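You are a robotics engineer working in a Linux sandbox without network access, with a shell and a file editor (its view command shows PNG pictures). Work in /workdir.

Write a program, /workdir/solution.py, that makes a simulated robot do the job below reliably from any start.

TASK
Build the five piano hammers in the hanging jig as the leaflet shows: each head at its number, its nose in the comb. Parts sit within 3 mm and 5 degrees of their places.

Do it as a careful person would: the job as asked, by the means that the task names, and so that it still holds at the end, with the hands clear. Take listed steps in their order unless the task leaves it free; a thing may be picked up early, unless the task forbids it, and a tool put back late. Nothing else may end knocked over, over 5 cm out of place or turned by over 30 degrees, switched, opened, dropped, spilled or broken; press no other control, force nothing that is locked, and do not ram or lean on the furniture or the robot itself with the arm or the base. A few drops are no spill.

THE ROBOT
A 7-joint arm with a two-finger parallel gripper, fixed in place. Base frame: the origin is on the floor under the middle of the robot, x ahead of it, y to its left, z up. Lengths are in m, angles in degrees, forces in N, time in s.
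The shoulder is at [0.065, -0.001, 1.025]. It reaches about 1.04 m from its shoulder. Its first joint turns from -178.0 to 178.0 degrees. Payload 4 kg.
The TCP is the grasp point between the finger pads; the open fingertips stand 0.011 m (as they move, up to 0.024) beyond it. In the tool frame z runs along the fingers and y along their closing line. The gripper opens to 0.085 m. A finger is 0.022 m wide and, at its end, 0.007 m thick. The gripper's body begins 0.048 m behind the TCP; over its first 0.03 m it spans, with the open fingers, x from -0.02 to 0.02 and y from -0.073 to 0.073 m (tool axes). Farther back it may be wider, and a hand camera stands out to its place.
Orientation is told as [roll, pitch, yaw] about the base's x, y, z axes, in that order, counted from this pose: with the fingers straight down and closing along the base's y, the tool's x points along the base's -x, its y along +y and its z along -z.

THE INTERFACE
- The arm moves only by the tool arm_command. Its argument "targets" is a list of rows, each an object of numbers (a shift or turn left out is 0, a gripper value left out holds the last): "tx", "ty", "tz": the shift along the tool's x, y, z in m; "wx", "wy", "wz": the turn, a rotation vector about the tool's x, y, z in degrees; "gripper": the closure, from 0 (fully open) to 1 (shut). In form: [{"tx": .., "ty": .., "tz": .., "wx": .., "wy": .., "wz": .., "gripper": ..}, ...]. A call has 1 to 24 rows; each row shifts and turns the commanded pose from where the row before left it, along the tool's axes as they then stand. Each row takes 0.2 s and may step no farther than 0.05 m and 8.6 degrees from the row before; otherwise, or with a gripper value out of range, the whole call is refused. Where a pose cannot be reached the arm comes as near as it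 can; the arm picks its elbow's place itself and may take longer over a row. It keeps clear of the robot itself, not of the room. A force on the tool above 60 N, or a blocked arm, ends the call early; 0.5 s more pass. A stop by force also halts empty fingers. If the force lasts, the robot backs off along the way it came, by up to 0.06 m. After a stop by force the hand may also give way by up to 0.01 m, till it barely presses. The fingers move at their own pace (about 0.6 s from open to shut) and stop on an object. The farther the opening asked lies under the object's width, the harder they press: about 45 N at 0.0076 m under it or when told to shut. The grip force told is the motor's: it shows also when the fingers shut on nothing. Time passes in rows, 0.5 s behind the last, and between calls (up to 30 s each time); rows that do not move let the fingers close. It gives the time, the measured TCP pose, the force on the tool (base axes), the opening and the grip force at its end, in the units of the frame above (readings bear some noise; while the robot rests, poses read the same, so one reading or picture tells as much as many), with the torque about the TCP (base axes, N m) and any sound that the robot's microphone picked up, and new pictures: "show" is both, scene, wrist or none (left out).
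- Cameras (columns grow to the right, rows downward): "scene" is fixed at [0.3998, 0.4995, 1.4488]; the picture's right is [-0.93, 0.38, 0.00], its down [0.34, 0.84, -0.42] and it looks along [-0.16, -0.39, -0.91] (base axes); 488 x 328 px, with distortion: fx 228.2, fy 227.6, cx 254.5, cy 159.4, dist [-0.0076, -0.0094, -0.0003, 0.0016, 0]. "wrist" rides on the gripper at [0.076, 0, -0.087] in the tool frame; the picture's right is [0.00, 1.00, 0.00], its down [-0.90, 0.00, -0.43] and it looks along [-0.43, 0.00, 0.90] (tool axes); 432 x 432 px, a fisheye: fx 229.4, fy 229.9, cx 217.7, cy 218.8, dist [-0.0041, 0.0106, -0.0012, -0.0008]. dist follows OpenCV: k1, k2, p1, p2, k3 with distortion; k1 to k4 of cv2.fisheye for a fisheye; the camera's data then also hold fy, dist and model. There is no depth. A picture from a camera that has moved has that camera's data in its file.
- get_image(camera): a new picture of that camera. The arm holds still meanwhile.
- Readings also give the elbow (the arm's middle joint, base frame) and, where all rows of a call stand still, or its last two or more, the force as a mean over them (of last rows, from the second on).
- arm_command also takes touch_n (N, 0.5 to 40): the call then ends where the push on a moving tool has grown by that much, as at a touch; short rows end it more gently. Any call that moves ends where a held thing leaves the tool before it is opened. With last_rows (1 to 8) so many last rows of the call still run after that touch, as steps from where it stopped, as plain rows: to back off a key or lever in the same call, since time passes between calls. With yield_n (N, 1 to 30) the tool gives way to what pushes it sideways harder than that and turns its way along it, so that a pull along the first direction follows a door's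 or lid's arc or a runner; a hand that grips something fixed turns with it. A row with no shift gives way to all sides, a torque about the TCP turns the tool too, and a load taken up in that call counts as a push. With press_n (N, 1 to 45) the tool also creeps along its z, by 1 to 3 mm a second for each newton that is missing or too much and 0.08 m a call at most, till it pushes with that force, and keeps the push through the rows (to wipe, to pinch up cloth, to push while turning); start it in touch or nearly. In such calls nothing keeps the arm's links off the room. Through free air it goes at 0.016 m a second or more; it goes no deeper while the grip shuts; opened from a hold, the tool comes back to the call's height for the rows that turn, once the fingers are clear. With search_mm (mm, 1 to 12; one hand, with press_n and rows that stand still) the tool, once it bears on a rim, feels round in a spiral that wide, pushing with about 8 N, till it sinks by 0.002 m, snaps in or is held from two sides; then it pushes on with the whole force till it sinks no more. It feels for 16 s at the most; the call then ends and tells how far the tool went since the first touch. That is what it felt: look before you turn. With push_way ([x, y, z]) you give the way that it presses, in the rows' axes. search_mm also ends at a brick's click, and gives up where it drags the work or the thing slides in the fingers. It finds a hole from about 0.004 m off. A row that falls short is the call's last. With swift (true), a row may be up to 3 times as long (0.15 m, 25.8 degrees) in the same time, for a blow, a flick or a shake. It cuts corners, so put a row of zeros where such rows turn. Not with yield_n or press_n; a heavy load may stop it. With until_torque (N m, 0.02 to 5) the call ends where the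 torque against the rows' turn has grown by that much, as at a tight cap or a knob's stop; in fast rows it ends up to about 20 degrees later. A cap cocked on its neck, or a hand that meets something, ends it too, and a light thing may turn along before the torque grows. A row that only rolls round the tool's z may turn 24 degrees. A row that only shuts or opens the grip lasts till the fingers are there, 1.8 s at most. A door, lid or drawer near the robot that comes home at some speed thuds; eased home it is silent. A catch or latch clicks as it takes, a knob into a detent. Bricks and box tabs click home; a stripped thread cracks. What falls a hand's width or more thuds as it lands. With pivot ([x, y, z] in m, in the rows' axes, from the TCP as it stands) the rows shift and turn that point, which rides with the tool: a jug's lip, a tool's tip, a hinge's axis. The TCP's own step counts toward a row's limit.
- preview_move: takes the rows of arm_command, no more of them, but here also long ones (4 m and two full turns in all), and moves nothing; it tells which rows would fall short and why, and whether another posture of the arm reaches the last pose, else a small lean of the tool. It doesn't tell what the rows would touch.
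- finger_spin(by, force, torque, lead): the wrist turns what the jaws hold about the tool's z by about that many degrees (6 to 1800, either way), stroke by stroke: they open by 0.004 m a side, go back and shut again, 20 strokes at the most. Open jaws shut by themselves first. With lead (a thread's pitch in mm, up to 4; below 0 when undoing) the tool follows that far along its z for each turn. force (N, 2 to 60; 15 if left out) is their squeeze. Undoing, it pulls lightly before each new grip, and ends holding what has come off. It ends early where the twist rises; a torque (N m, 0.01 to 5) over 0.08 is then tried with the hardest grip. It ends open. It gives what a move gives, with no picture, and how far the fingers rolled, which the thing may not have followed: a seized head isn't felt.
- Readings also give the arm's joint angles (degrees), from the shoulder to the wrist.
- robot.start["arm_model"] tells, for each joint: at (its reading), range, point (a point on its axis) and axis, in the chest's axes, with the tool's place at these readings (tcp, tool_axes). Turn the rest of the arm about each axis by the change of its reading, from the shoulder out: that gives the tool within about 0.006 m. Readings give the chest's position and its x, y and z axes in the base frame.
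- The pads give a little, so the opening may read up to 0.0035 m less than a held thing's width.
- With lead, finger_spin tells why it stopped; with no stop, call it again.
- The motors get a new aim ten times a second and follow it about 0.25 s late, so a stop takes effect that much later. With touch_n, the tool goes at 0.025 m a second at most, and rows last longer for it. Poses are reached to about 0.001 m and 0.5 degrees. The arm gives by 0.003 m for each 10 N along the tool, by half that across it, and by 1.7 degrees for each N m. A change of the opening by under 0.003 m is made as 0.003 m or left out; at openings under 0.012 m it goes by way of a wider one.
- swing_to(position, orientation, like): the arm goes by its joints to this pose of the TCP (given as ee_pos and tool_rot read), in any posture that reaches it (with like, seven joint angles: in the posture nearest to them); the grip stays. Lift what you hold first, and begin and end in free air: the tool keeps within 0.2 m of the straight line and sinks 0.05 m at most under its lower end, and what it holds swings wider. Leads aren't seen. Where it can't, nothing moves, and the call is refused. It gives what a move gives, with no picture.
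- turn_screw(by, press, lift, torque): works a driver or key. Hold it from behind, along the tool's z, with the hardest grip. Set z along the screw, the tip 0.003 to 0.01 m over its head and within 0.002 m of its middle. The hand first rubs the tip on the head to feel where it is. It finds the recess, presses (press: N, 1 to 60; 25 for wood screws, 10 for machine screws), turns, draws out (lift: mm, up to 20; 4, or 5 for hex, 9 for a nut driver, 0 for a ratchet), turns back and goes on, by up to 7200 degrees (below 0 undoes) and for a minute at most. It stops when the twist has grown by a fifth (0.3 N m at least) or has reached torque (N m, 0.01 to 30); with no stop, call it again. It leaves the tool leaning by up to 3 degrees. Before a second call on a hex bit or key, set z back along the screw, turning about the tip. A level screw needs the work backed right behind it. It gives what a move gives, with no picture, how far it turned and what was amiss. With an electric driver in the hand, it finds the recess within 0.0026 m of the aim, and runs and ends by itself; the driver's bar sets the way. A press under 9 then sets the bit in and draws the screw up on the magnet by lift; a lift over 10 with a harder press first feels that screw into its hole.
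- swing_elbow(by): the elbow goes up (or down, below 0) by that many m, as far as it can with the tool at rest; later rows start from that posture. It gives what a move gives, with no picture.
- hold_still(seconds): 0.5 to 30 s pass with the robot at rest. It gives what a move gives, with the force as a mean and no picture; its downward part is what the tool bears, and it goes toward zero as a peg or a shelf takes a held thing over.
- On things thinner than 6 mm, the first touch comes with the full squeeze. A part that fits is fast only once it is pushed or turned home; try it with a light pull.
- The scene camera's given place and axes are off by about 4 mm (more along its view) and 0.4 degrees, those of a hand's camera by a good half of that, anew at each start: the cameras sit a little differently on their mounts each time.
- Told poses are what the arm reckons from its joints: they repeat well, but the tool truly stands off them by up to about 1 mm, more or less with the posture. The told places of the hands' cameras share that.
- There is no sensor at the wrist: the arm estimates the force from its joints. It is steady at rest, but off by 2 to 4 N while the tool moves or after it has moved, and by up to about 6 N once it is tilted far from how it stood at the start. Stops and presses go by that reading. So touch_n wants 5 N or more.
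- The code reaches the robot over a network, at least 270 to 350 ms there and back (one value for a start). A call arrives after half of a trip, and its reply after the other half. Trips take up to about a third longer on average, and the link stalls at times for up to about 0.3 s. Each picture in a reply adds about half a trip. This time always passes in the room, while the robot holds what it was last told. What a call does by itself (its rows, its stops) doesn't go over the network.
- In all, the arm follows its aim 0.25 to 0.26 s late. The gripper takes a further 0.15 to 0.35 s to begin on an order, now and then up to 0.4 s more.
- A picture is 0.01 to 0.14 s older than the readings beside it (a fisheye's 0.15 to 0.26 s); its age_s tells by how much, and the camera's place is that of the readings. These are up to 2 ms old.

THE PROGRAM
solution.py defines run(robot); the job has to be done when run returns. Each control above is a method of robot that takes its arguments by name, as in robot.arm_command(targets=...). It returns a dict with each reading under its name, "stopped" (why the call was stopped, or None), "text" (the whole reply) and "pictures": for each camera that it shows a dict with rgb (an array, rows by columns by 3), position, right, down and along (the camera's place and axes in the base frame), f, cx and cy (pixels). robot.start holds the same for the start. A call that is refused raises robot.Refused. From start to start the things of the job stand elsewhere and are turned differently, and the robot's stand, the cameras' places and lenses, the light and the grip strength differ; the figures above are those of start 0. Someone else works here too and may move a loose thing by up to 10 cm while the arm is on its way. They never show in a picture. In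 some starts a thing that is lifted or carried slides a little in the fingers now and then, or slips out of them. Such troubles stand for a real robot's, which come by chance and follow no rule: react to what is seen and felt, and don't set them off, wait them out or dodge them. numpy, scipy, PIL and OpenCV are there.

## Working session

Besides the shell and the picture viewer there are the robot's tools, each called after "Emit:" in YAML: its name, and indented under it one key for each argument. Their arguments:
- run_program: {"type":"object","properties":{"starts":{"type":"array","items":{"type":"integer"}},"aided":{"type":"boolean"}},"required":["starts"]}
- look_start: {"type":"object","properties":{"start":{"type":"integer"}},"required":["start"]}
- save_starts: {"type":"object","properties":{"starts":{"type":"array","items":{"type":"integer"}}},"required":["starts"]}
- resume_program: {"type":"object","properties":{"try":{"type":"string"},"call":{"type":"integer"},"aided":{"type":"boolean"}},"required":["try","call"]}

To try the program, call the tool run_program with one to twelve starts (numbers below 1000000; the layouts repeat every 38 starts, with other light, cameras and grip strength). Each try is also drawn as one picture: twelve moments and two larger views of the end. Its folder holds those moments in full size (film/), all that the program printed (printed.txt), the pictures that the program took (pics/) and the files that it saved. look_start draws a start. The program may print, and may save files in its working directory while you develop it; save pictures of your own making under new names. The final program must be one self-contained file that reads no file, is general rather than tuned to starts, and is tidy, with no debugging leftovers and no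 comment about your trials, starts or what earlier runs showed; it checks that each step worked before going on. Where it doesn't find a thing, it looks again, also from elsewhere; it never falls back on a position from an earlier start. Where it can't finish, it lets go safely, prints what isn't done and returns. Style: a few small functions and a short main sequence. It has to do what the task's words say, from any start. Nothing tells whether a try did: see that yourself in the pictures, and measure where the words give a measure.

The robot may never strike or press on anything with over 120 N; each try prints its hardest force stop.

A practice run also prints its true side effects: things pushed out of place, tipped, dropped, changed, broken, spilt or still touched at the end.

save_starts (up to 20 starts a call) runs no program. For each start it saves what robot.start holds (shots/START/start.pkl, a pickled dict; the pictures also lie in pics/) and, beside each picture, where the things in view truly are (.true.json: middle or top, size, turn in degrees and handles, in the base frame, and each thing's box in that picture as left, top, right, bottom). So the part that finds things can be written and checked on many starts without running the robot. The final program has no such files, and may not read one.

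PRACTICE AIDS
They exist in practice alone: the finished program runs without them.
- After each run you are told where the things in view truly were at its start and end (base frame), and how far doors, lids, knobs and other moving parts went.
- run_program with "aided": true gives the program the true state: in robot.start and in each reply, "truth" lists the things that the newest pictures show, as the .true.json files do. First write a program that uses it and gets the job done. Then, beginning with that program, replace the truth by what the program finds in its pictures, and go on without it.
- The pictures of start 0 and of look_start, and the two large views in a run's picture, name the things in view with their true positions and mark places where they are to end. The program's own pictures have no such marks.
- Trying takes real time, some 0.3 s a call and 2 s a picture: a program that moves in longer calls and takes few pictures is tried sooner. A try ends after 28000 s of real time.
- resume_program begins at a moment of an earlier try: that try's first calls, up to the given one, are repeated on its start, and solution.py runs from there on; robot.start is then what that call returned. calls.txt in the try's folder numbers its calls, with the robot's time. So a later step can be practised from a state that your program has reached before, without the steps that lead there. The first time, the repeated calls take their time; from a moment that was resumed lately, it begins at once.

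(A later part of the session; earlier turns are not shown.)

View /workdir/v/a.png

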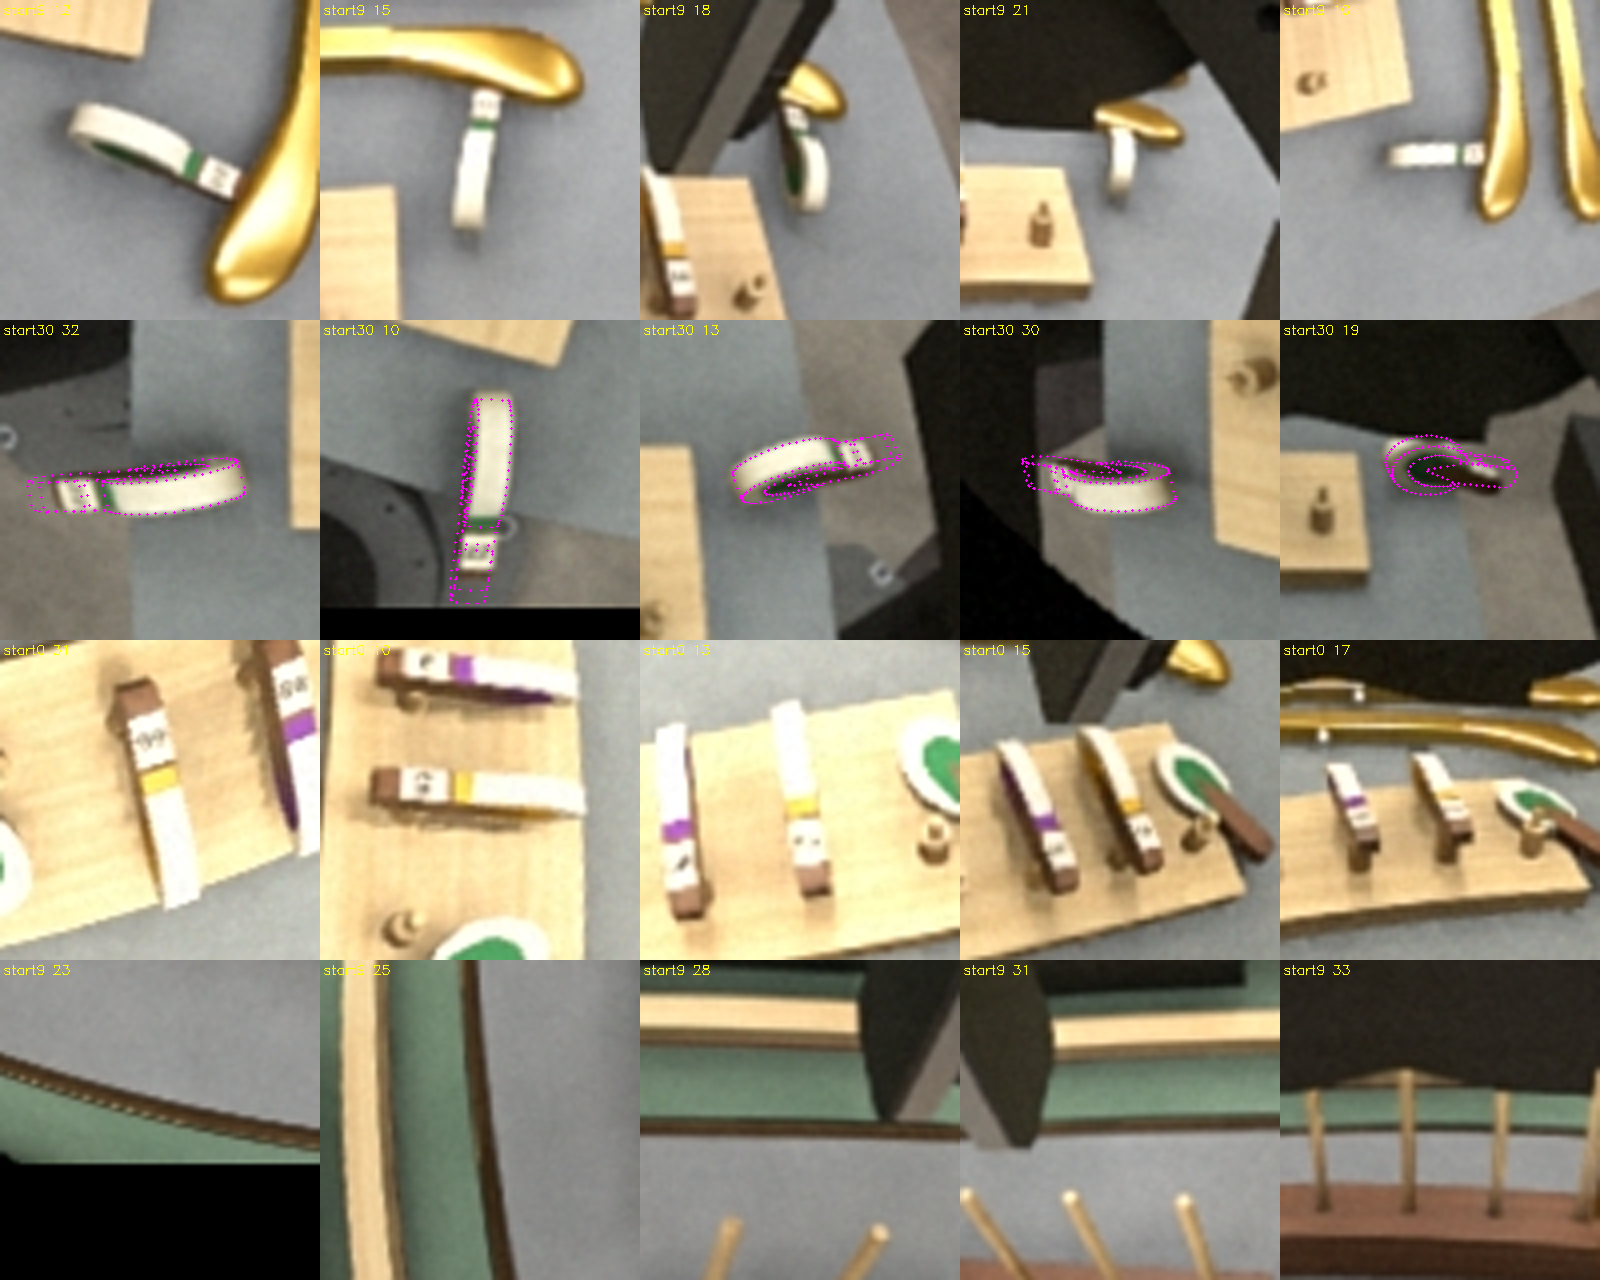

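```bash
cd /workdir; wc -l src/*; cat src/p1_geometry* src/p2*
```

```text
  199 src/p1_geometry.py
   96 src/p2_models.py
  349 src/p3_vision.py
  168 src/p4_arm.py
  210 src/p5_plan.py
  206 src/p6_bench.py
  273 src/p7_job.py
 1501 total
"""Build five piano hammers in the hanging jig: butts, then shanks, then heads.

Things are modelled as convex prisms and found in the wrist camera's pictures by
their colours and edges. Lengths are in mm and angles in degrees; a pose is a
4 x 4 matrix, in the base frame unless said otherwise.
"""
from contextlib import suppress
from copy import copy
from dataclasses import dataclass, replace
from functools import cached_property, lru_cache
from itertools import islice

import cv2
import numpy as np
from numpy.linalg import inv, norm
from scipy.spatial import KDTree
from scipy.spatial.transform import Rotation

# ---------------------------------------------------------------- poses

UP = np.array([0.0, 0.0, 1.0])
TABLE_HEIGHT = 740.0
rng = np.random.default_rng(0)


def frame(place, axes):
    place = np.asarray(place, float)
    T = np.zeros(np.broadcast_shapes(place.shape[:-1], axes.shape[:-2]) + (4, 4))
    T[..., :3, :3], T[..., :3, 3], T[..., 3, 3] = axes, place, 1
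    return T


def pose(x=0, y=0, z=0, roll=0, pitch=0, yaw=0):
    return frame([x, y, z], Rotation.from_euler("xyz", [roll, pitch, yaw], degrees=True).as_matrix())


def twist(step):
    """The pose for a shift and a rotation vector, six numbers in all."""
    step = np.asarray(step, float)
    turn = Rotation.from_rotvec(step[..., 3:].reshape(-1, 3), degrees=True).as_matrix()
    return frame(step[..., :3], turn.reshape(step.shape[:-1] + (3, 3)))


def difference(A, B):
    """The shift and rotation vector from pose A to pose B, in A's axes."""
    D = inv(A) @ B
    return np.r_[D[:3, 3], Rotation.from_matrix(D[:3, :3]).as_rotvec(degrees=True)]


def turned(T, vectors):
    return vectors @ np.swapaxes(T[..., :3, :3], -1, -2)


def placed(T, points):
    return turned(T, points) + T[..., None, :3, 3]


def shifted(T, shift):
    return frame(T[..., :3, 3] + shift, T[..., :3, :3])


def unit(vectors):
    return vectors / np.maximum(norm(vectors, axis=-1, keepdims=True), 1e-9)


def tilt(T):
    return np.degrees(np.arccos(np.clip(T[..., 2, 2], -1, 1)))


def heading(T): return np.degrees(np.arctan2(T[1, 0], T[0, 0]))  #DEV
def lattice(*ranges):
    return np.stack(np.meshgrid(*ranges, indexing="ij"), -1).reshape(-1, len(ranges))


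def middles(length, step):
    """The middles of equal pieces no longer than step, as fractions of the length."""
    count = max(1, int(np.ceil(length / step)))
    return (np.arange(count) + 0.5) / count


# ---------------------------------------------------------------- solids

class Prism:
    """A convex outline drawn out along one axis."""

    def __init__(self, material, axis, span, outline):
        outline = np.array(outline, float)
        self.material = material
        self.low, self.high = (np.insert(outline, axis, end, 1) for end in sorted(span))
        self.corners = np.vstack([self.low, self.high])
        self.axis = np.eye(3)[axis]
        self.sides = np.roll(self.low, -1, 0) - self.low
        walls = unit(np.cross(self.sides, self.axis))
        self.walls = walls * np.sign(walls[0] @ (self.low[0] - self.low.mean(0)))
        self.normals = np.vstack([self.walls, -self.axis, self.axis])
        self.offsets = (self.corners @ self.normals.T).max(0)

    def gap(self, points):
        """How far the points lie outside (inside: below zero)."""
        return (self.normals @ points.T - self.offsets[:, None]).max(0)

    def entry(self, eye, rays):
        """How far rays from an eye, given in its axes, go before they meet the prism."""
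        sides = self.offsets - self.normals @ eye[:3, 3] + 1e-9
        nearness = (self.normals @ eye[:3, :3] / sides[:, None]).astype(rays.dtype) @ rays.T
        near, far = nearness[sides < 0].min(0, initial=1), nearness[sides > 0].max(0, initial=0)
        return np.where(near > far, 1 / np.maximum(near, 1e-6), np.inf)

    def faces(self, step):
        """Patches of the surface: place, normal, area and material."""
        rise = self.high[0] - self.low[0]
        for start, side, wall in zip(self.low, self.sides, self.walls):
            cells = lattice(middles(norm(side), step), middles(norm(rise), step))
            for a, b in cells:
                yield *(start + a * side + b * rise), *wall, norm(side) * norm(rise) / len(cells), self.material
        first, size = self.low.min(0), np.ptp(self.low, axis=0)
        cells = first + size * lattice(*(middles(length, step) for length in size))
        cells = cells[self.gap(cells) < 1e-6]
        area = norm(np.cross(self.low - first, self.sides).sum(0)) / 2 / len(cells)
        for cell in cells:
            yield *cell, *-self.axis, area, self.material
            yield *(cell + rise), *self.axis, area, self.material

    def edges(self, step):
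        """Points on the edges: place, direction and the normals of the two faces."""
        for i, (low, high, side, wall) in enumerate(zip(self.low, self.high, self.sides, self.walls)):
            for start, run, other in ((low, side, -self.axis), (high, side, self.axis),
                                      (low, high - low, self.walls[i - 1])):
                for part in middles(norm(run), step) if norm(run) > 0.5 else ():
                    yield start + part * run, unit(run), wall, other


def box(material, x, y, z):
    return Prism(material, 2, z, [(x[0], y[0]), (x[1], y[0]), (x[1], y[1]), (x[0], y[1])])


def oval(middle, a, b, count=12):
    angle = np.linspace(0, 2 * np.pi, count, endpoint=False)
    return np.c_[middle[0] + a * np.cos(angle), middle[1] + b * np.sin(angle)]


def rod(material, axis, span, middle, radius):
    return Prism(material, axis, span, oval(middle, radius, radius))


def mirrored(half):
    """An outline that is the same on both sides of its first axis."""
    return list(half) + [(a, -b) for a, b in half[::-1] if b]


class Shape:
    """A rigid body of prisms, sampled at the given step and looked for by the materials that mark it."""

    def __init__(self, name, step, prisms, marks=(), least_colour=0.4, least_edges=0.62):
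        self.name, self.step, self.prisms = name, step, prisms
        self.marks, self.least_colour, self.least_edges = marks, least_colour, least_edges
        self.corners = np.vstack([prism.corners for prism in prisms])
        self.middle = (self.corners.min(0) + self.corners.max(0)) / 2

    def gap(self, points):
        return np.min([prism.gap(points) for prism in self.prisms], 0)

    def entry(self, eye, rays):
        return np.min([prism.entry(eye, rays) for prism in self.prisms], 0)

    @cached_property
    def faces(self):
        rows = np.array([row for prism in self.prisms for row in prism.faces(self.step)])
        return rows[self.gap(rows[:, :3] + 0.02 * rows[:, 3:6]) > 0].astype(np.float32)

    @cached_property
    def edges(self):
        rows = np.array([row for prism in self.prisms for row in prism.edges(self.step)])
        return rows[self.gap(rows[:, 0]) > -0.02]

    @cached_property
    def cloud(self):
        """Points all over the surface, a few mm apart."""
        points = np.vstack([self.corners, self.edges[:, 0], self.faces[:, :3]])
        return points[np.unique(np.rint(points / 3), axis=0, return_index=True)[1]]


@dataclass(eq=False)
class Thing:
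    shape: Shape
    pose: np.ndarray
    disorder: int = 2  # 0 once it has been stood up on a free spot, 1 once it has been laid on one

    @property
    def middle(self):
        return placed(self.pose, self.shape.middle[None])[0]

    def at(self, T):
        return replace(self, pose=T)

    def gap(self, points):
        return self.shape.gap(placed(inv(self.pose), points))


# ---------------------------------------------------------------- the things

TABLE, WOOD, WALNUT, WHITE, BRASS, DARK, RED, GREEN, BLUE, YELLOW, PURPLE, ANY_COLOUR = range(12)
NUMBERS = (1, 22, 44, 66, 88)
POCKETS = (84, 42, 0, -42, -84)


def jig_shape():
    """Origin on the table under the middle pocket, x toward the comb, y toward number 1."""
    prisms = [box(WOOD, (-50, 94.5), (-130, 130), (0, 12)),
              box(WALNUT, (-20, 20), (-110, 110), (11, 28)),
              box(WOOD, (62.5, 84.5), (-110, 110), (138, 162))]
    prisms += [box(WOOD, (62.5, 84.5), (95.5 * side, 110 * side), (11, 139)) for side in (-1, 1)]
    tooth = np.array([(50, 9.3), (50.5, 12), (63, 9.3), (63, 6.6)])
    for y in POCKETS:
        prisms += [box(DARK, (-12, 12), (y - 7, y + 7), (27, 28.1)),
                   box(WHITE, (-42, -27), (y - 13.4, y + 13.4), (11, 12.1))]
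        prisms += [Prism(BRASS, 2, (138, 162), tooth * (1, side) + (0, y)) for side in (-1, 1)]
    return Shape("jig", 10, prisms, [WALNUT, WOOD], 0.55, 0.5)


def head_shape(number, colour, height):
    """Origin in the bore at half height, x toward the nose, z toward the label."""
    arc = np.radians(np.linspace(0, 150, 11))
    felt = list(zip(36.2 + 23.5 * np.cos(arc), (height / 2 - 0.2) * np.sin(arc)))
    underfelt = list(zip(31.6 + 18.4 * np.cos(arc), (3.4 + 0.215 * height) * np.sin(arc)))
    return Shape(f"head {number}", 4, [
        Prism(WHITE, 1, (-5.2, 5.2), mirrored(felt)),
        Prism(colour, 1, (-5.25, 5.25), mirrored(underfelt)),
        Prism(WALNUT, 1, (-5.3, 5.3), mirrored([(-17.5, 4), (-11.7, 7), (19.3, 7), (40.6, 0)])),
        box(WHITE, (-10.1, 6.3), (-5.2, 5.2), (6, 7.3)),
        box(colour, (8.4, 15.3), (-5.2, 5.2), (6, 7.3)),
        rod(DARK, 2, (-7.1, -6), (0, 0), 3)], [colour, WHITE, WALNUT], 0.25)


JIG = jig_shape()
HEADS = [head_shape(number, RED + k, height) for k, (number, height) in enumerate(zip(NUMBERS, (40, 34, 28, 22, 17)))]
# A butt's origin is in its foot under the bore; its catcher points along -x.
BUTT = Shape("butt", 4, [
    Prism(WOOD, 1, (-6, 6), [(-11, 0), (11, 0), (11, 31.5), (7, 36), (-7, 36), (-11, 31.5)]),
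    Prism(WOOD, 1, (-5, 5), [(-10, 13), (-14.7, 17), (-14.7, 22.5), (-10, 26)]),
    rod(WOOD, 0, (-30, -10), (0, 29), 2.1),
    box(WOOD, (-37, -29), (-5, 5), (22, 36)),
    rod(DARK, 2, (35, 36.1), (0, 0), 2.9)], [WOOD])
SHANK = Shape("shank", 6, [rod(WOOD, 2, (0, 115), (0, 0), 2.85)], [WOOD], -0.2)
BLOCK = Shape("shank block", 8, [box(WALNUT, (-20, 20), (-100, 100), (0, 28))], [WALNUT])
PEGS = [(-20.3, y) for y in range(-88, 89, 44)]
BOARD = Shape("peg board", 10, [box(WOOD, (-50, 50), (-110, 110), (0, 14)),
                                *(rod(WOOD, 2, (13, 32), peg, 5.7) for peg in PEGS),
                                *(rod(WOOD, 2, (31, 42), peg, 2.4) for peg in PEGS)], [WOOD], 0.4, 0.35)
LEAFLET = Shape("leaflet", 20, [Prism(WHITE, 1, (-210, 210), [(-96.5, 0), (96.5, 0), (0, 265)])], [WHITE], 0.15, 0)
PARTS = [BUTT, SHANK, *HEADS]


def lowest(shape, poses):
    """How high above the table the shape is at these poses."""
    return (poses[..., 2, :3] @ shape.corners.T).min(-1) + poses[..., 2, 3] - TABLE_HEIGHT


def stances(shape):
    """The ways in which a thing can rest on the table."""
    if shape is SHANK:
        return [pose(pitch=90), pose(pitch=-90)]
    if shape is BUTT:
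        return [np.eye(4), pose(roll=90), pose(roll=-90), pose(pitch=90), pose(pitch=-40), pose(roll=180)]
    if shape in HEADS:
        slope = np.degrees(np.arctan((shape.corners[:, 2].max() - 7) / 48))
        return [pose(pitch=-slope), pose(roll=90), pose(roll=-90), pose(roll=180, pitch=-slope)]
    return [np.eye(4)]


def fingertip(opening):
    """How far the fingertips stand beyond the TCP."""
    return np.sqrt(57.5 ** 2 - (opening / 2 - 5.7) ** 2) - 33


@lru_cache
def hand_shape(opening):
    """The gripper with its camera and the wrist, in the tool frame."""
    inner, tip = opening / 2, fingertip(opening)
    knuckle = (63 + opening / 8.5, -58 - opening / 4)
    prisms = [box(DARK, (-20, 20), (-30, 30), (-80, -58)),
              rod(DARK, 2, (-350, -72), (0, 0), 39),
              box(DARK, (-55, -30), (-25, 25), (-122, -84)),
              box(DARK, (62, 96), (-15, 15), (-118, -85)),
              box(DARK, (30, 78), (-46, 46), (-165, -118))]
    pad = [(inner, tip), (inner + 7.5, tip), (inner + 7.5, tip - 40), (inner, tip - 40)]
    back = [(inner + 7, tip - 16), (inner + 17, tip - 40), (inner + 7, tip - 40)]
    link = [(inner + 1, tip - 39), (inner + 14, tip - 39), (inner + 14, tip - 51), (20, -82), (6, -78)]
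    crank = [(inner + 7, tip - 40), (inner + 18, tip - 37), (inner + 33, tip - 48), knuckle, (knuckle[0], -96), (15, -80)]
    for side in (-1, 1):
        for width, outline in ((11, pad), (9, back), (20, link), (13, crank)):
            prisms.append(Prism(DARK, 0, (-width, width), np.multiply(outline, (side, 1))))
    return Shape("hand", 10, prisms)
```

```bash
cd /workdir; cat src/p3*
```

```text
# ---------------------------------------------------------------- seeing

# Each material's colour relative to the table's, and how much its hue and its brightness vary.
PALETTE = np.array([
    (1.00, 1.00, 1.00, 0.03, 0.28), (1.42, 1.17, 0.83, 0.08, 0.35), (0.85, 0.59, 0.43, 0.09, 0.40),
    (1.57, 1.49, 1.35, 0.05, 0.35), (0.85, 0.57, 0.18, 0.20, 0.45), (0.36, 0.31, 0.25, 0.15, 0.45),
    (1.30, 0.36, 0.37, 0.13, 0.35), (0.43, 0.82, 0.50, 0.13, 0.40), (0.40, 0.50, 0.90, 0.14, 0.40),
    (1.55, 1.12, 0.35, 0.16, 0.40), (0.92, 0.50, 1.00, 0.13, 0.40)], np.float32)
ODD_COLOUR = 0.018  # the likelihood of a colour that fits no material
SURE = 45  # the difference in colour marks that settles what a pixel shows
# How far a fit may shift and turn a thing.
FLAT = np.array([5, 5, 0.01, 0.01, 0.01, 5])
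FREE = np.array([5.0, 5, 5, 5, 5, 5])
IN_HOLE = np.array([2, 2, 0.1, 1, 1, 0.01])


@lru_cache
def fisheye(size, focal, centre, distortion):
    """Each pixel's direction in the camera's axes, and the lens as a polynomial in the half angle's tangent."""
    offset = (lattice(*map(np.arange, size))[:, ::-1] - centre) / focal
    angle = radius = norm(offset, axis=1)
    for _ in range(5):
        angle = radius / (1 + np.polyval([*distortion[::-1], 0], angle ** 2))
    rays, tangent = np.c_[unit(offset) * np.sin(angle)[:, None], np.cos(angle)], np.tan(angle / 2)
    some = (angle > 0.01) & (angle < 1.1)
    return rays.reshape(*size, 3).astype(np.float32), np.polyfit(tangent[some] ** 2, radius[some] / tangent[some], 3).tolist()


class View:
    """A wrist picture with the camera's pose and the hand as it stood."""

    def __init__(self, picture, mount, hand):
        axes = np.transpose([picture["right"], picture["down"], picture["along"]])
        self.told = frame(np.multiply(picture["position"], 1000), Rotation.from_matrix(axes).as_matrix())
        self.pose, self.hand = self.told @ mount, hand
        self.focal, self.centre = (float(picture["f"]), float(picture["fy"])), (float(picture["cx"]), float(picture["cy"]))
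        self.image = cv2.GaussianBlur(picture["rgb"].astype(np.float32), (0, 0), 0.6)
        self.size = self.image.shape[:2]
        self.rays, self.stretch = fisheye(self.size, self.focal, self.centre, tuple(map(float, picture["dist"][:4])))
        self.sink = -self.rays @ self.pose[2, :3].astype(np.float32)  # how steeply each pixel looks down

    def lens(self, x, y, z):
        """The columns, rows and distances of points given in the camera's frame."""
        distance = np.sqrt(x * x + y * y + z * z)
        inverse = 1 / (distance + z + 1e-3)
        square, (a, b, c, d) = np.minimum((distance - z) * inverse, 0.7), self.stretch
        scale = inverse * (d + square * (c + square * (b + square * a)))
        return x * scale * self.focal[0] + self.centre[0], y * scale * self.focal[1] + self.centre[1], distance

    def project(self, points):
        return np.stack(self.lens(*placed(inv(self.pose), points).T)[:2], -1)

    def index(self, columns, rows):
        """The numbers of the pixels nearest to these places."""
        height, width = self.size
        return (rows.clip(0, height - 1) + 0.5).astype(np.int32) * width + (columns.clip(0, width - 1) + 0.5).astype(np.int32)

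    def table_tone(self):
        """The colour of the grey that fills most of the view below."""
        pixels = self.image[(self.sink > 0.7) & (self.image[..., 1] > 70)][::3]
        hues, tone = np.log((pixels + 8) / (pixels[:, 1:2] + 8)), np.float32([137, 140, 138])
        for window in (0.16, 0.07, 0.04):
            grey = (abs(hues - np.log((tone + 8) / (tone[1] + 8))) < window).all(1)
            tone = np.median(pixels[grey], 0) if grey.sum() > 170 else tone
        return tone

    @cached_property
    def colours(self):
        """Marks for how well each material suits each pixel's colour: 15 times the log likelihood."""
        channels = np.moveaxis(self.image, -1, 0).copy()
        seen, burnt, tone = np.log(channels + 8), channels > 247, self.table_tone()
        maps = []
        for *colour, hue, light in PALETTE:
            ratio = seen - np.log(tone * colour + 8)[:, None, None]
            shade = np.where(burnt.any(0), ratio.max(0), ratio.mean(0))
            miss = (((ratio - shade) * ~burnt) ** 2).sum(0)
            likeness = np.exp(-np.minimum(miss / hue ** 2 + (shade / light) ** 2, 40) / 2) * (0.1 / hue) ** 2
            maps.append((15 * np.log(likeness + ODD_COLOUR)).astype(np.int8))
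        return np.array(maps + [np.max(maps, 0)])


class Sight:
    """A view set against the things already known, to look for one more in it."""

    def __init__(self, view, known):
        self.view = view
        self.depth = np.float32(view.pose[2, 3] - TABLE_HEIGHT) / np.maximum(view.sink, 0.05)
        self.depth[view.rays[..., 2] < 0.53] = 0
        self.depth[:2] = self.depth[-2:] = self.depth[:, :2] = self.depth[:, -2:] = 0
        self.material = np.full(view.size, TABLE, np.uint8)
        for thing in [view.hand, *known]:
            self.paint(thing)

    def paint(self, thing):
        """Enter a thing in the distance and the material expected at each pixel."""
        view, camera = self.view, inv(thing.pose) @ self.view.pose
        for prism in thing.shape.prisms:
            if thing is view.hand and prism.corners[:, 2].max() < -80:
                continue
            lines = np.divmod(view.index(*view.lens(*placed(inv(camera), prism.corners).T)[:2]), view.size[1])
            rim = 2 + np.ptp(lines, axis=1).max() // 5
            window = tuple(slice(max(line.min() - rim, 0), line.max() + rim) for line in lines)
            depth = self.depth[window]
            reach = prism.entry(camera, view.rays[window].reshape(-1, 3)).reshape(depth.shape)
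            self.material[window][reach < depth] = ANY_COLOUR if thing.shape is LEAFLET else prism.material
            np.minimum(depth, reach, out=depth)
        vars(self).pop("gains", None)

    @cached_property
    def gains(self):
        """How much better each material explains each pixel than the known things do."""
        colours = self.view.colours
        return (colours - np.take_along_axis(colours, self.material[None], 0)).clip(-SURE, SURE)

    def locate(self, points):
        """The numbers of the pixels that show the points, and whether nothing known hides them."""
        columns, rows, distance = self.view.lens(*placed(inv(self.view.pose), points).T.astype(np.float32))
        where = self.view.index(columns, rows)
        return where, distance < self.depth.take(where) + 4

    def votes(self, spots, shape):
        """How well the picture shows the shape's first mark at the spots and the others close by; and which it sees."""
        gains = [cv2.blur(np.maximum(self.gains[mark] / np.float32(SURE), -0.3), (3, 3)) for mark in shape.marks]
        if shape in HEADS:
            gains[0] -= 2 * cv2.blur(np.maximum(gains[0], 0), (61, 61))
        if len(gains) > 1:
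            gains = [cv2.dilate(gain, np.ones((size, size))) for gain, size in zip(gains, (5, 21, 41))]
        where, visible = self.locate(spots)
        return np.min(gains, 0).take(where), visible

    def colour_match(self, faces, poses):
        """For each pose: the evidence, from -1 to 1, summed over the visible faces; and their area in pixels."""
        view, points, normals = self.view, faces[:, :3], faces[:, 3:6]
        local = (inv(view.pose) @ poses).astype(np.float32)
        columns, rows, distance = view.lens(*(local[:, axis, :3] @ points.T + local[:, axis, 3:] for axis in range(3)))
        where = view.index(columns, rows)
        facing = -(local[:, :3, 3:] * local[:, :3, :3]).sum(1) @ normals.T - (points * normals).sum(1)
        area = np.maximum(facing, 0) * (distance < self.depth.take(where) + 4) / (distance * distance * distance)
        gain = self.gains.take(where + faces[:, 7].astype(np.int32) * self.depth.size)
        return np.array([(gain * area) @ faces[:, 6] / SURE, area @ faces[:, 6]]) * view.focal[0] ** 2

    def outline(self, thing):
        """The thing's visible edge points (in its own frame), their pixels and the directions across them."""
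        edges, view = thing.shape.edges, self.view
        eye = (inv(thing.pose) @ view.pose)[:3, 3]
        one, other = (((edges[:, 0] - eye) * edges[:, side]).sum(1) < 0 for side in (2, 3))
        edges = edges[(one != other) | (one & ((edges[:, 2] * edges[:, 3]).sum(1) < 0.8))]
        rays = edges[:, 0] + 0.1 * (edges[:, 2] + edges[:, 3]) - eye
        pixels = view.project(placed(thing.pose, edges[:, 0]))
        along = view.project(placed(thing.pose, edges[:, 0] + edges[:, 1])) - pixels
        distance = norm(rays, axis=1)
        clear = (thing.shape.entry(frame(eye, np.eye(3)), unit(rays)) > distance - 0.05) & (norm(along, axis=1) > 0.2)
        nearby = pixels[:, None] + [(0, 0), (1, 1), (1, -1), (-1, 1), (-1, -1)]
        clear &= distance < self.depth.take(view.index(*nearby.T)).min(0) + 8
        return edges[clear, 0], pixels[clear], unit(along[clear])[:, ::-1] * (1, -1)

    def edge_match(self, thing, reach):
        """For each visible edge point: the nearest edge in the picture, within reach pixels, and its weight."""
        points, pixels, across = self.outline(thing)
        if not len(points):
            return points, pixels, across, np.zeros(0)
        offsets = np.arange(-reach - 0.75, reach + 0.8, 0.25)
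        profile = 0
        for aside in (-1, 0, 1):
            spots = (pixels + aside * across[:, ::-1] * (1, -1))[:, None] + across[:, None] * offsets[:, None]
            profile = profile + cv2.remap(self.view.image, spots.astype(np.float32), None, cv2.INTER_CUBIC) / 3
        slope = np.sqrt((profile[:, 4:] - profile[:, :-4]) ** 2 @ np.ones(3, np.float32))
        before, peak, after, offsets = slope[:, :-2], slope[:, 1:-1], slope[:, 2:], offsets[3:-3]
        merit = np.where((peak >= before) & (peak > after), np.sqrt(peak) * np.exp(-0.85 * (offsets / reach) ** 2), 0)
        best = np.arange(len(points)), merit.argmax(1)
        offset = offsets[best[1]] + (before - after)[best] / np.minimum((before - 2 * peak + after)[best], -1e-6) / 8
        weight = np.minimum(peak[best] / 30, 1) * (merit[best] > 0) * (peak[best] > 6)
        return points, pixels + across * np.where(weight > 0, offset, 0)[:, None], across, weight


def least_squares(misses, start, leeway, scale):
    """A robust Gauss-Newton step for values that lie within about leeway of zero."""
    first = misses(start)
    slopes = np.transpose([(misses(start + step) - first) / 0.01 for step in np.eye(len(start)) * 0.01])
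    change = np.zeros(len(start))
    for _ in range(6):
        weighted = slopes.T * 2 / (1 + ((first + slopes @ change) / scale) ** 2)
        change = -np.linalg.solve(weighted @ slopes + np.diag(leeway ** -2.0), weighted @ first + start / leeway ** 2)
    return start + change


def fit_edges(thing, sights, leeway, reaches=(3, 2, 1.5, 1.5), pivot=None):
    """The thing, shifted and turned about the pivot (or its origin) so that its edges lie on the pictures'.
    Six more leeways also correct the views' camera."""
    leeway, values = np.array(leeway, float), np.zeros(len(leeway))
    pivot = pose(*thing.pose[:3, 3]) if pivot is None else pivot
    cameras, own = [sight.view.pose for sight in sights], inv(pivot) @ thing.pose

    def misses(values):
        T, mount, out = pivot @ twist(values[:6]) @ own, twist(values[6:]) if len(values) > 6 else np.eye(4), [[]]
        for sight, camera, (points, pixels, across, weight) in zip(sights, cameras, matches):
            sight.view.pose = camera @ mount
            out.append(((sight.view.project(placed(T, points)) - pixels) * across).sum(1) * weight)
        return np.concatenate(out)

    for reach in reaches:
        matches = [sight.edge_match(thing, reach) for sight in sights]
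        values = least_squares(misses, values, leeway, 0.25 * reach)
        misses(values)
        thing = thing.at(pivot @ twist(values[:6]) @ own)
    return thing


def edge_support(thing, sights):
    """The share of the thing's visible edge points that lie on an edge in the pictures."""
    hits = []
    for sight in sights:
        points, pixels, _, weight = sight.edge_match(thing, 2)
        hits += list((weight > 0.3) & (norm(sight.view.project(placed(thing.pose, points)) - pixels, axis=1) < 0.8))
    return sum(hits) / (len(hits) + 5)


def colour_match(faces, poses, sights):
    return sum((sight.colour_match(faces, poses) for sight in sights), np.zeros((2, len(poses))))


def colour_support(thing, sights):
    gain, area = colour_match(thing.shape.faces, thing.pose[None], sights)[:, 0]
    return gain / (area + 20)


def fit_colours(shape, poses, sights, spread, keep=8, axes=np.eye(3)):
    """Improve the best of the poses by ever smaller random steps along and about the axes, judged by colour."""
    faces = shape.faces[rng.permutation(len(shape.faces))[:450 if shape in PARTS else 250]]

    def merit(poses):
        gain, area = np.hstack([colour_match(faces, poses[k:k + 100], sights) for k in range(0, len(poses), 100)])
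        return gain - 0.03 * np.maximum(-1.5 - lowest(shape, poses), 0) * area

    merits = merit(poses)
    for done in np.linspace(0, 1, 12):
        poses = poses[np.argsort(-merits)[:max(2, round(keep * (1 - done)))], None]
        steps = rng.normal(size=(len(poses), 24, 6)) * spread * 0.15 ** done * rng.random((len(poses), 24, 1))
        steps[:, 0] = 0
        pivots = frame(placed(poses, shape.middle[None])[..., 0, :], axes)
        young = pivots @ twist(steps) @ inv(pivots) @ poses
        merits = merit(young.reshape(-1, 4, 4)).reshape(len(poses), -1)
        poses, merits = young[np.arange(len(poses)), merits.argmax(1)], merits.max(1)
    return Thing(shape, poses[merits.argmax()])


def head_colour(thing, sights):
    """Which of the five colours a head's band and underfelt show."""
    faces = thing.shape.faces[thing.shape.faces[:, 7] >= RED]
    gains = []
    for colour in range(RED, PURPLE + 1):
        faces[:, 7] = colour
        gains.append(colour_match(faces, thing.pose[None], sights)[0, 0])
    return RED + np.argmax(gains)


def borne_out(thing, sights):
    """Whether the pictures show the thing where it is said to be."""
    colour, edges = colour_support(thing, sights), edge_support(thing, sights)
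    note("   fit", thing.shape.name, thing.middle.round(), "tilt %.0f colour %.2f edges %.2f views %d" % (tilt(thing.pose), colour, edges, len(sights)))  #DEV
    if thing.shape in HEADS and head_colour(thing, sights) != thing.shape.marks[0]:
        return False
    return colour > thing.shape.least_colour and edges > thing.shape.least_edges


def still_there(thing, sights):
    """Whether the pictures leave it possible that a known thing is where it was."""
    if sum(len(sight.outline(thing)[0]) for sight in sights) < 25:
        return True
    note("   still?", thing.shape.name, len(sights), "%.2f" % edge_support(fit_edges(thing, sights, FLAT / 4, (2, 1.5)), sights))  #DEV
    return edge_support(fit_edges(thing, sights, FLAT / 4, (2, 1.5)), sights) > (0.25 if len(sights) == 1 else 0.4)


def nearest(sights, point, count=4):
    """The closest of the sights that show the point."""
    sights = [sight for sight in sights if sight.locate(point[None])[1][0]]
    return sorted(sights, key=lambda sight: norm(sight.view.pose[:3, 3] - point))[:count]


def leeway_of(part):
    """How a part can have been misjudged, by the way it stands."""
    if part.shape is SHANK and tilt(part.pose) < 5:
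        return IN_HOLE
    on_a_face = any(way[2, :3] @ part.pose[2, :3] > 0.9999 for way in stances(part.shape))
    return FLAT if on_a_face and abs(lowest(part.shape, part.pose)) < 0.1 else FREE / 2


def refit(part, sights):
    """The part as it best suits the pictures close to its pose; a head may prove to be the other way up."""
    part = fit_edges(part, sights, leeway_of(part), (5, 3, 2, 1.5, 1.5))
    if part.shape in HEADS:
        return max(part, part.at(part.pose @ pose(roll=180)), key=lambda head: colour_support(head, sights))
    return part


def guesses(shape, spots, ways, on_table):
    """Poses that put some of the shape's first mark at the spots: resting on the table, or else leaning any way."""
    turns = rng.normal(size=(len(spots), 3)) * (0 if on_table else 12)
    turns[:, 2] = rng.uniform(-180, 180, len(spots))
    axes = Rotation.from_euler("xyz", turns, degrees=True).as_matrix() @ rng.choice(ways, len(spots))[:, :3, :3]
    own = rng.choice(shape.faces[shape.faces[:, 7] == shape.marks[0], :3], len(spots))
    poses = frame(spots + rng.normal(size=spots.shape) * 3 - (axes @ own[..., None])[..., 0], axes)
    return shifted(poses, -np.outer(lowest(shape, poses) * on_table, UP))


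def fit_part(shape, spot, sights):
    """The part of this shape at the spot: upright, else lying on the table, else any way up. None if there is none."""
    ways, best, support = stances(shape), None, 0
    for ways, on_table, count in ((ways[:1], True, 400), (ways[1:], True, 1000), (ways, False, 1500)):
        poses = guesses(shape, np.tile(spot, (count, 1)), ways, on_table)
        part = refit(fit_colours(shape, poses, sights, (5, 5, 0, 0, 0, 15) if on_table else (5, 5, 5, 17, 17, 17)), sights)
        if not best or edge_support(part, sights) > support + 0.03:
            best, support = part, edge_support(part, sights)
        if support > 0.78:
            break
    return best if borne_out(best, sights) else None


def poll(shape, sights, spots):
    """How well the views agree that the shape's colours are at each spot."""
    gain, visible = np.swapaxes([sight.votes(spots, shape) for sight in sights], 0, 1)
    return (gain * visible).sum(0) / (visible.sum(0) + 1)


def find_fixture(shape, sights, spots):
    """A large thing that stands on the table, or None."""
    chances = np.maximum(poll(shape, sights, spots), 0.001).astype(float) ** 2
    spread, fits = np.array([np.ptp(shape.corners) / 12] * 2 + [0, 0, 0, 12]), []
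    while len(fits) < 4 and not any(edge_support(fit, sights) > 0.65 for fit in fits):
        poses = guesses(shape, rng.choice(spots, 3000, p=chances / chances.sum()), stances(shape), True)
        fit = fit_edges(fit_colours(shape, poses, sights, spread, keep=20), sights, FLAT, (6, 4, 3, 2, 2))
        fits += [fit, fit.at(fit.pose @ pose(yaw=180))] if shape is BOARD else [fit]
    best = max(fits, key=lambda fit: edge_support(fit, sights) + colour_support(fit, sights) / 2)
    return best if borne_out(best, sights) else None


def find_parts(shape, sights, spots):
    """Yields parts of the shape from the spots where most views show its colours."""
    votes, tried = poll(shape, sights, spots), np.zeros(len(spots), bool)
    for _ in range(16):
        best = np.where(tried, -1, votes).argmax()
        if votes[best] < 0.04:
            return
        tried |= norm(spots[:, :2] - spots[best, :2], axis=1) < 14
        if part := fit_part(shape, spots[best], nearest(sights, spots[best])):
            yield part
            votes = poll(shape, sights, spots)
```

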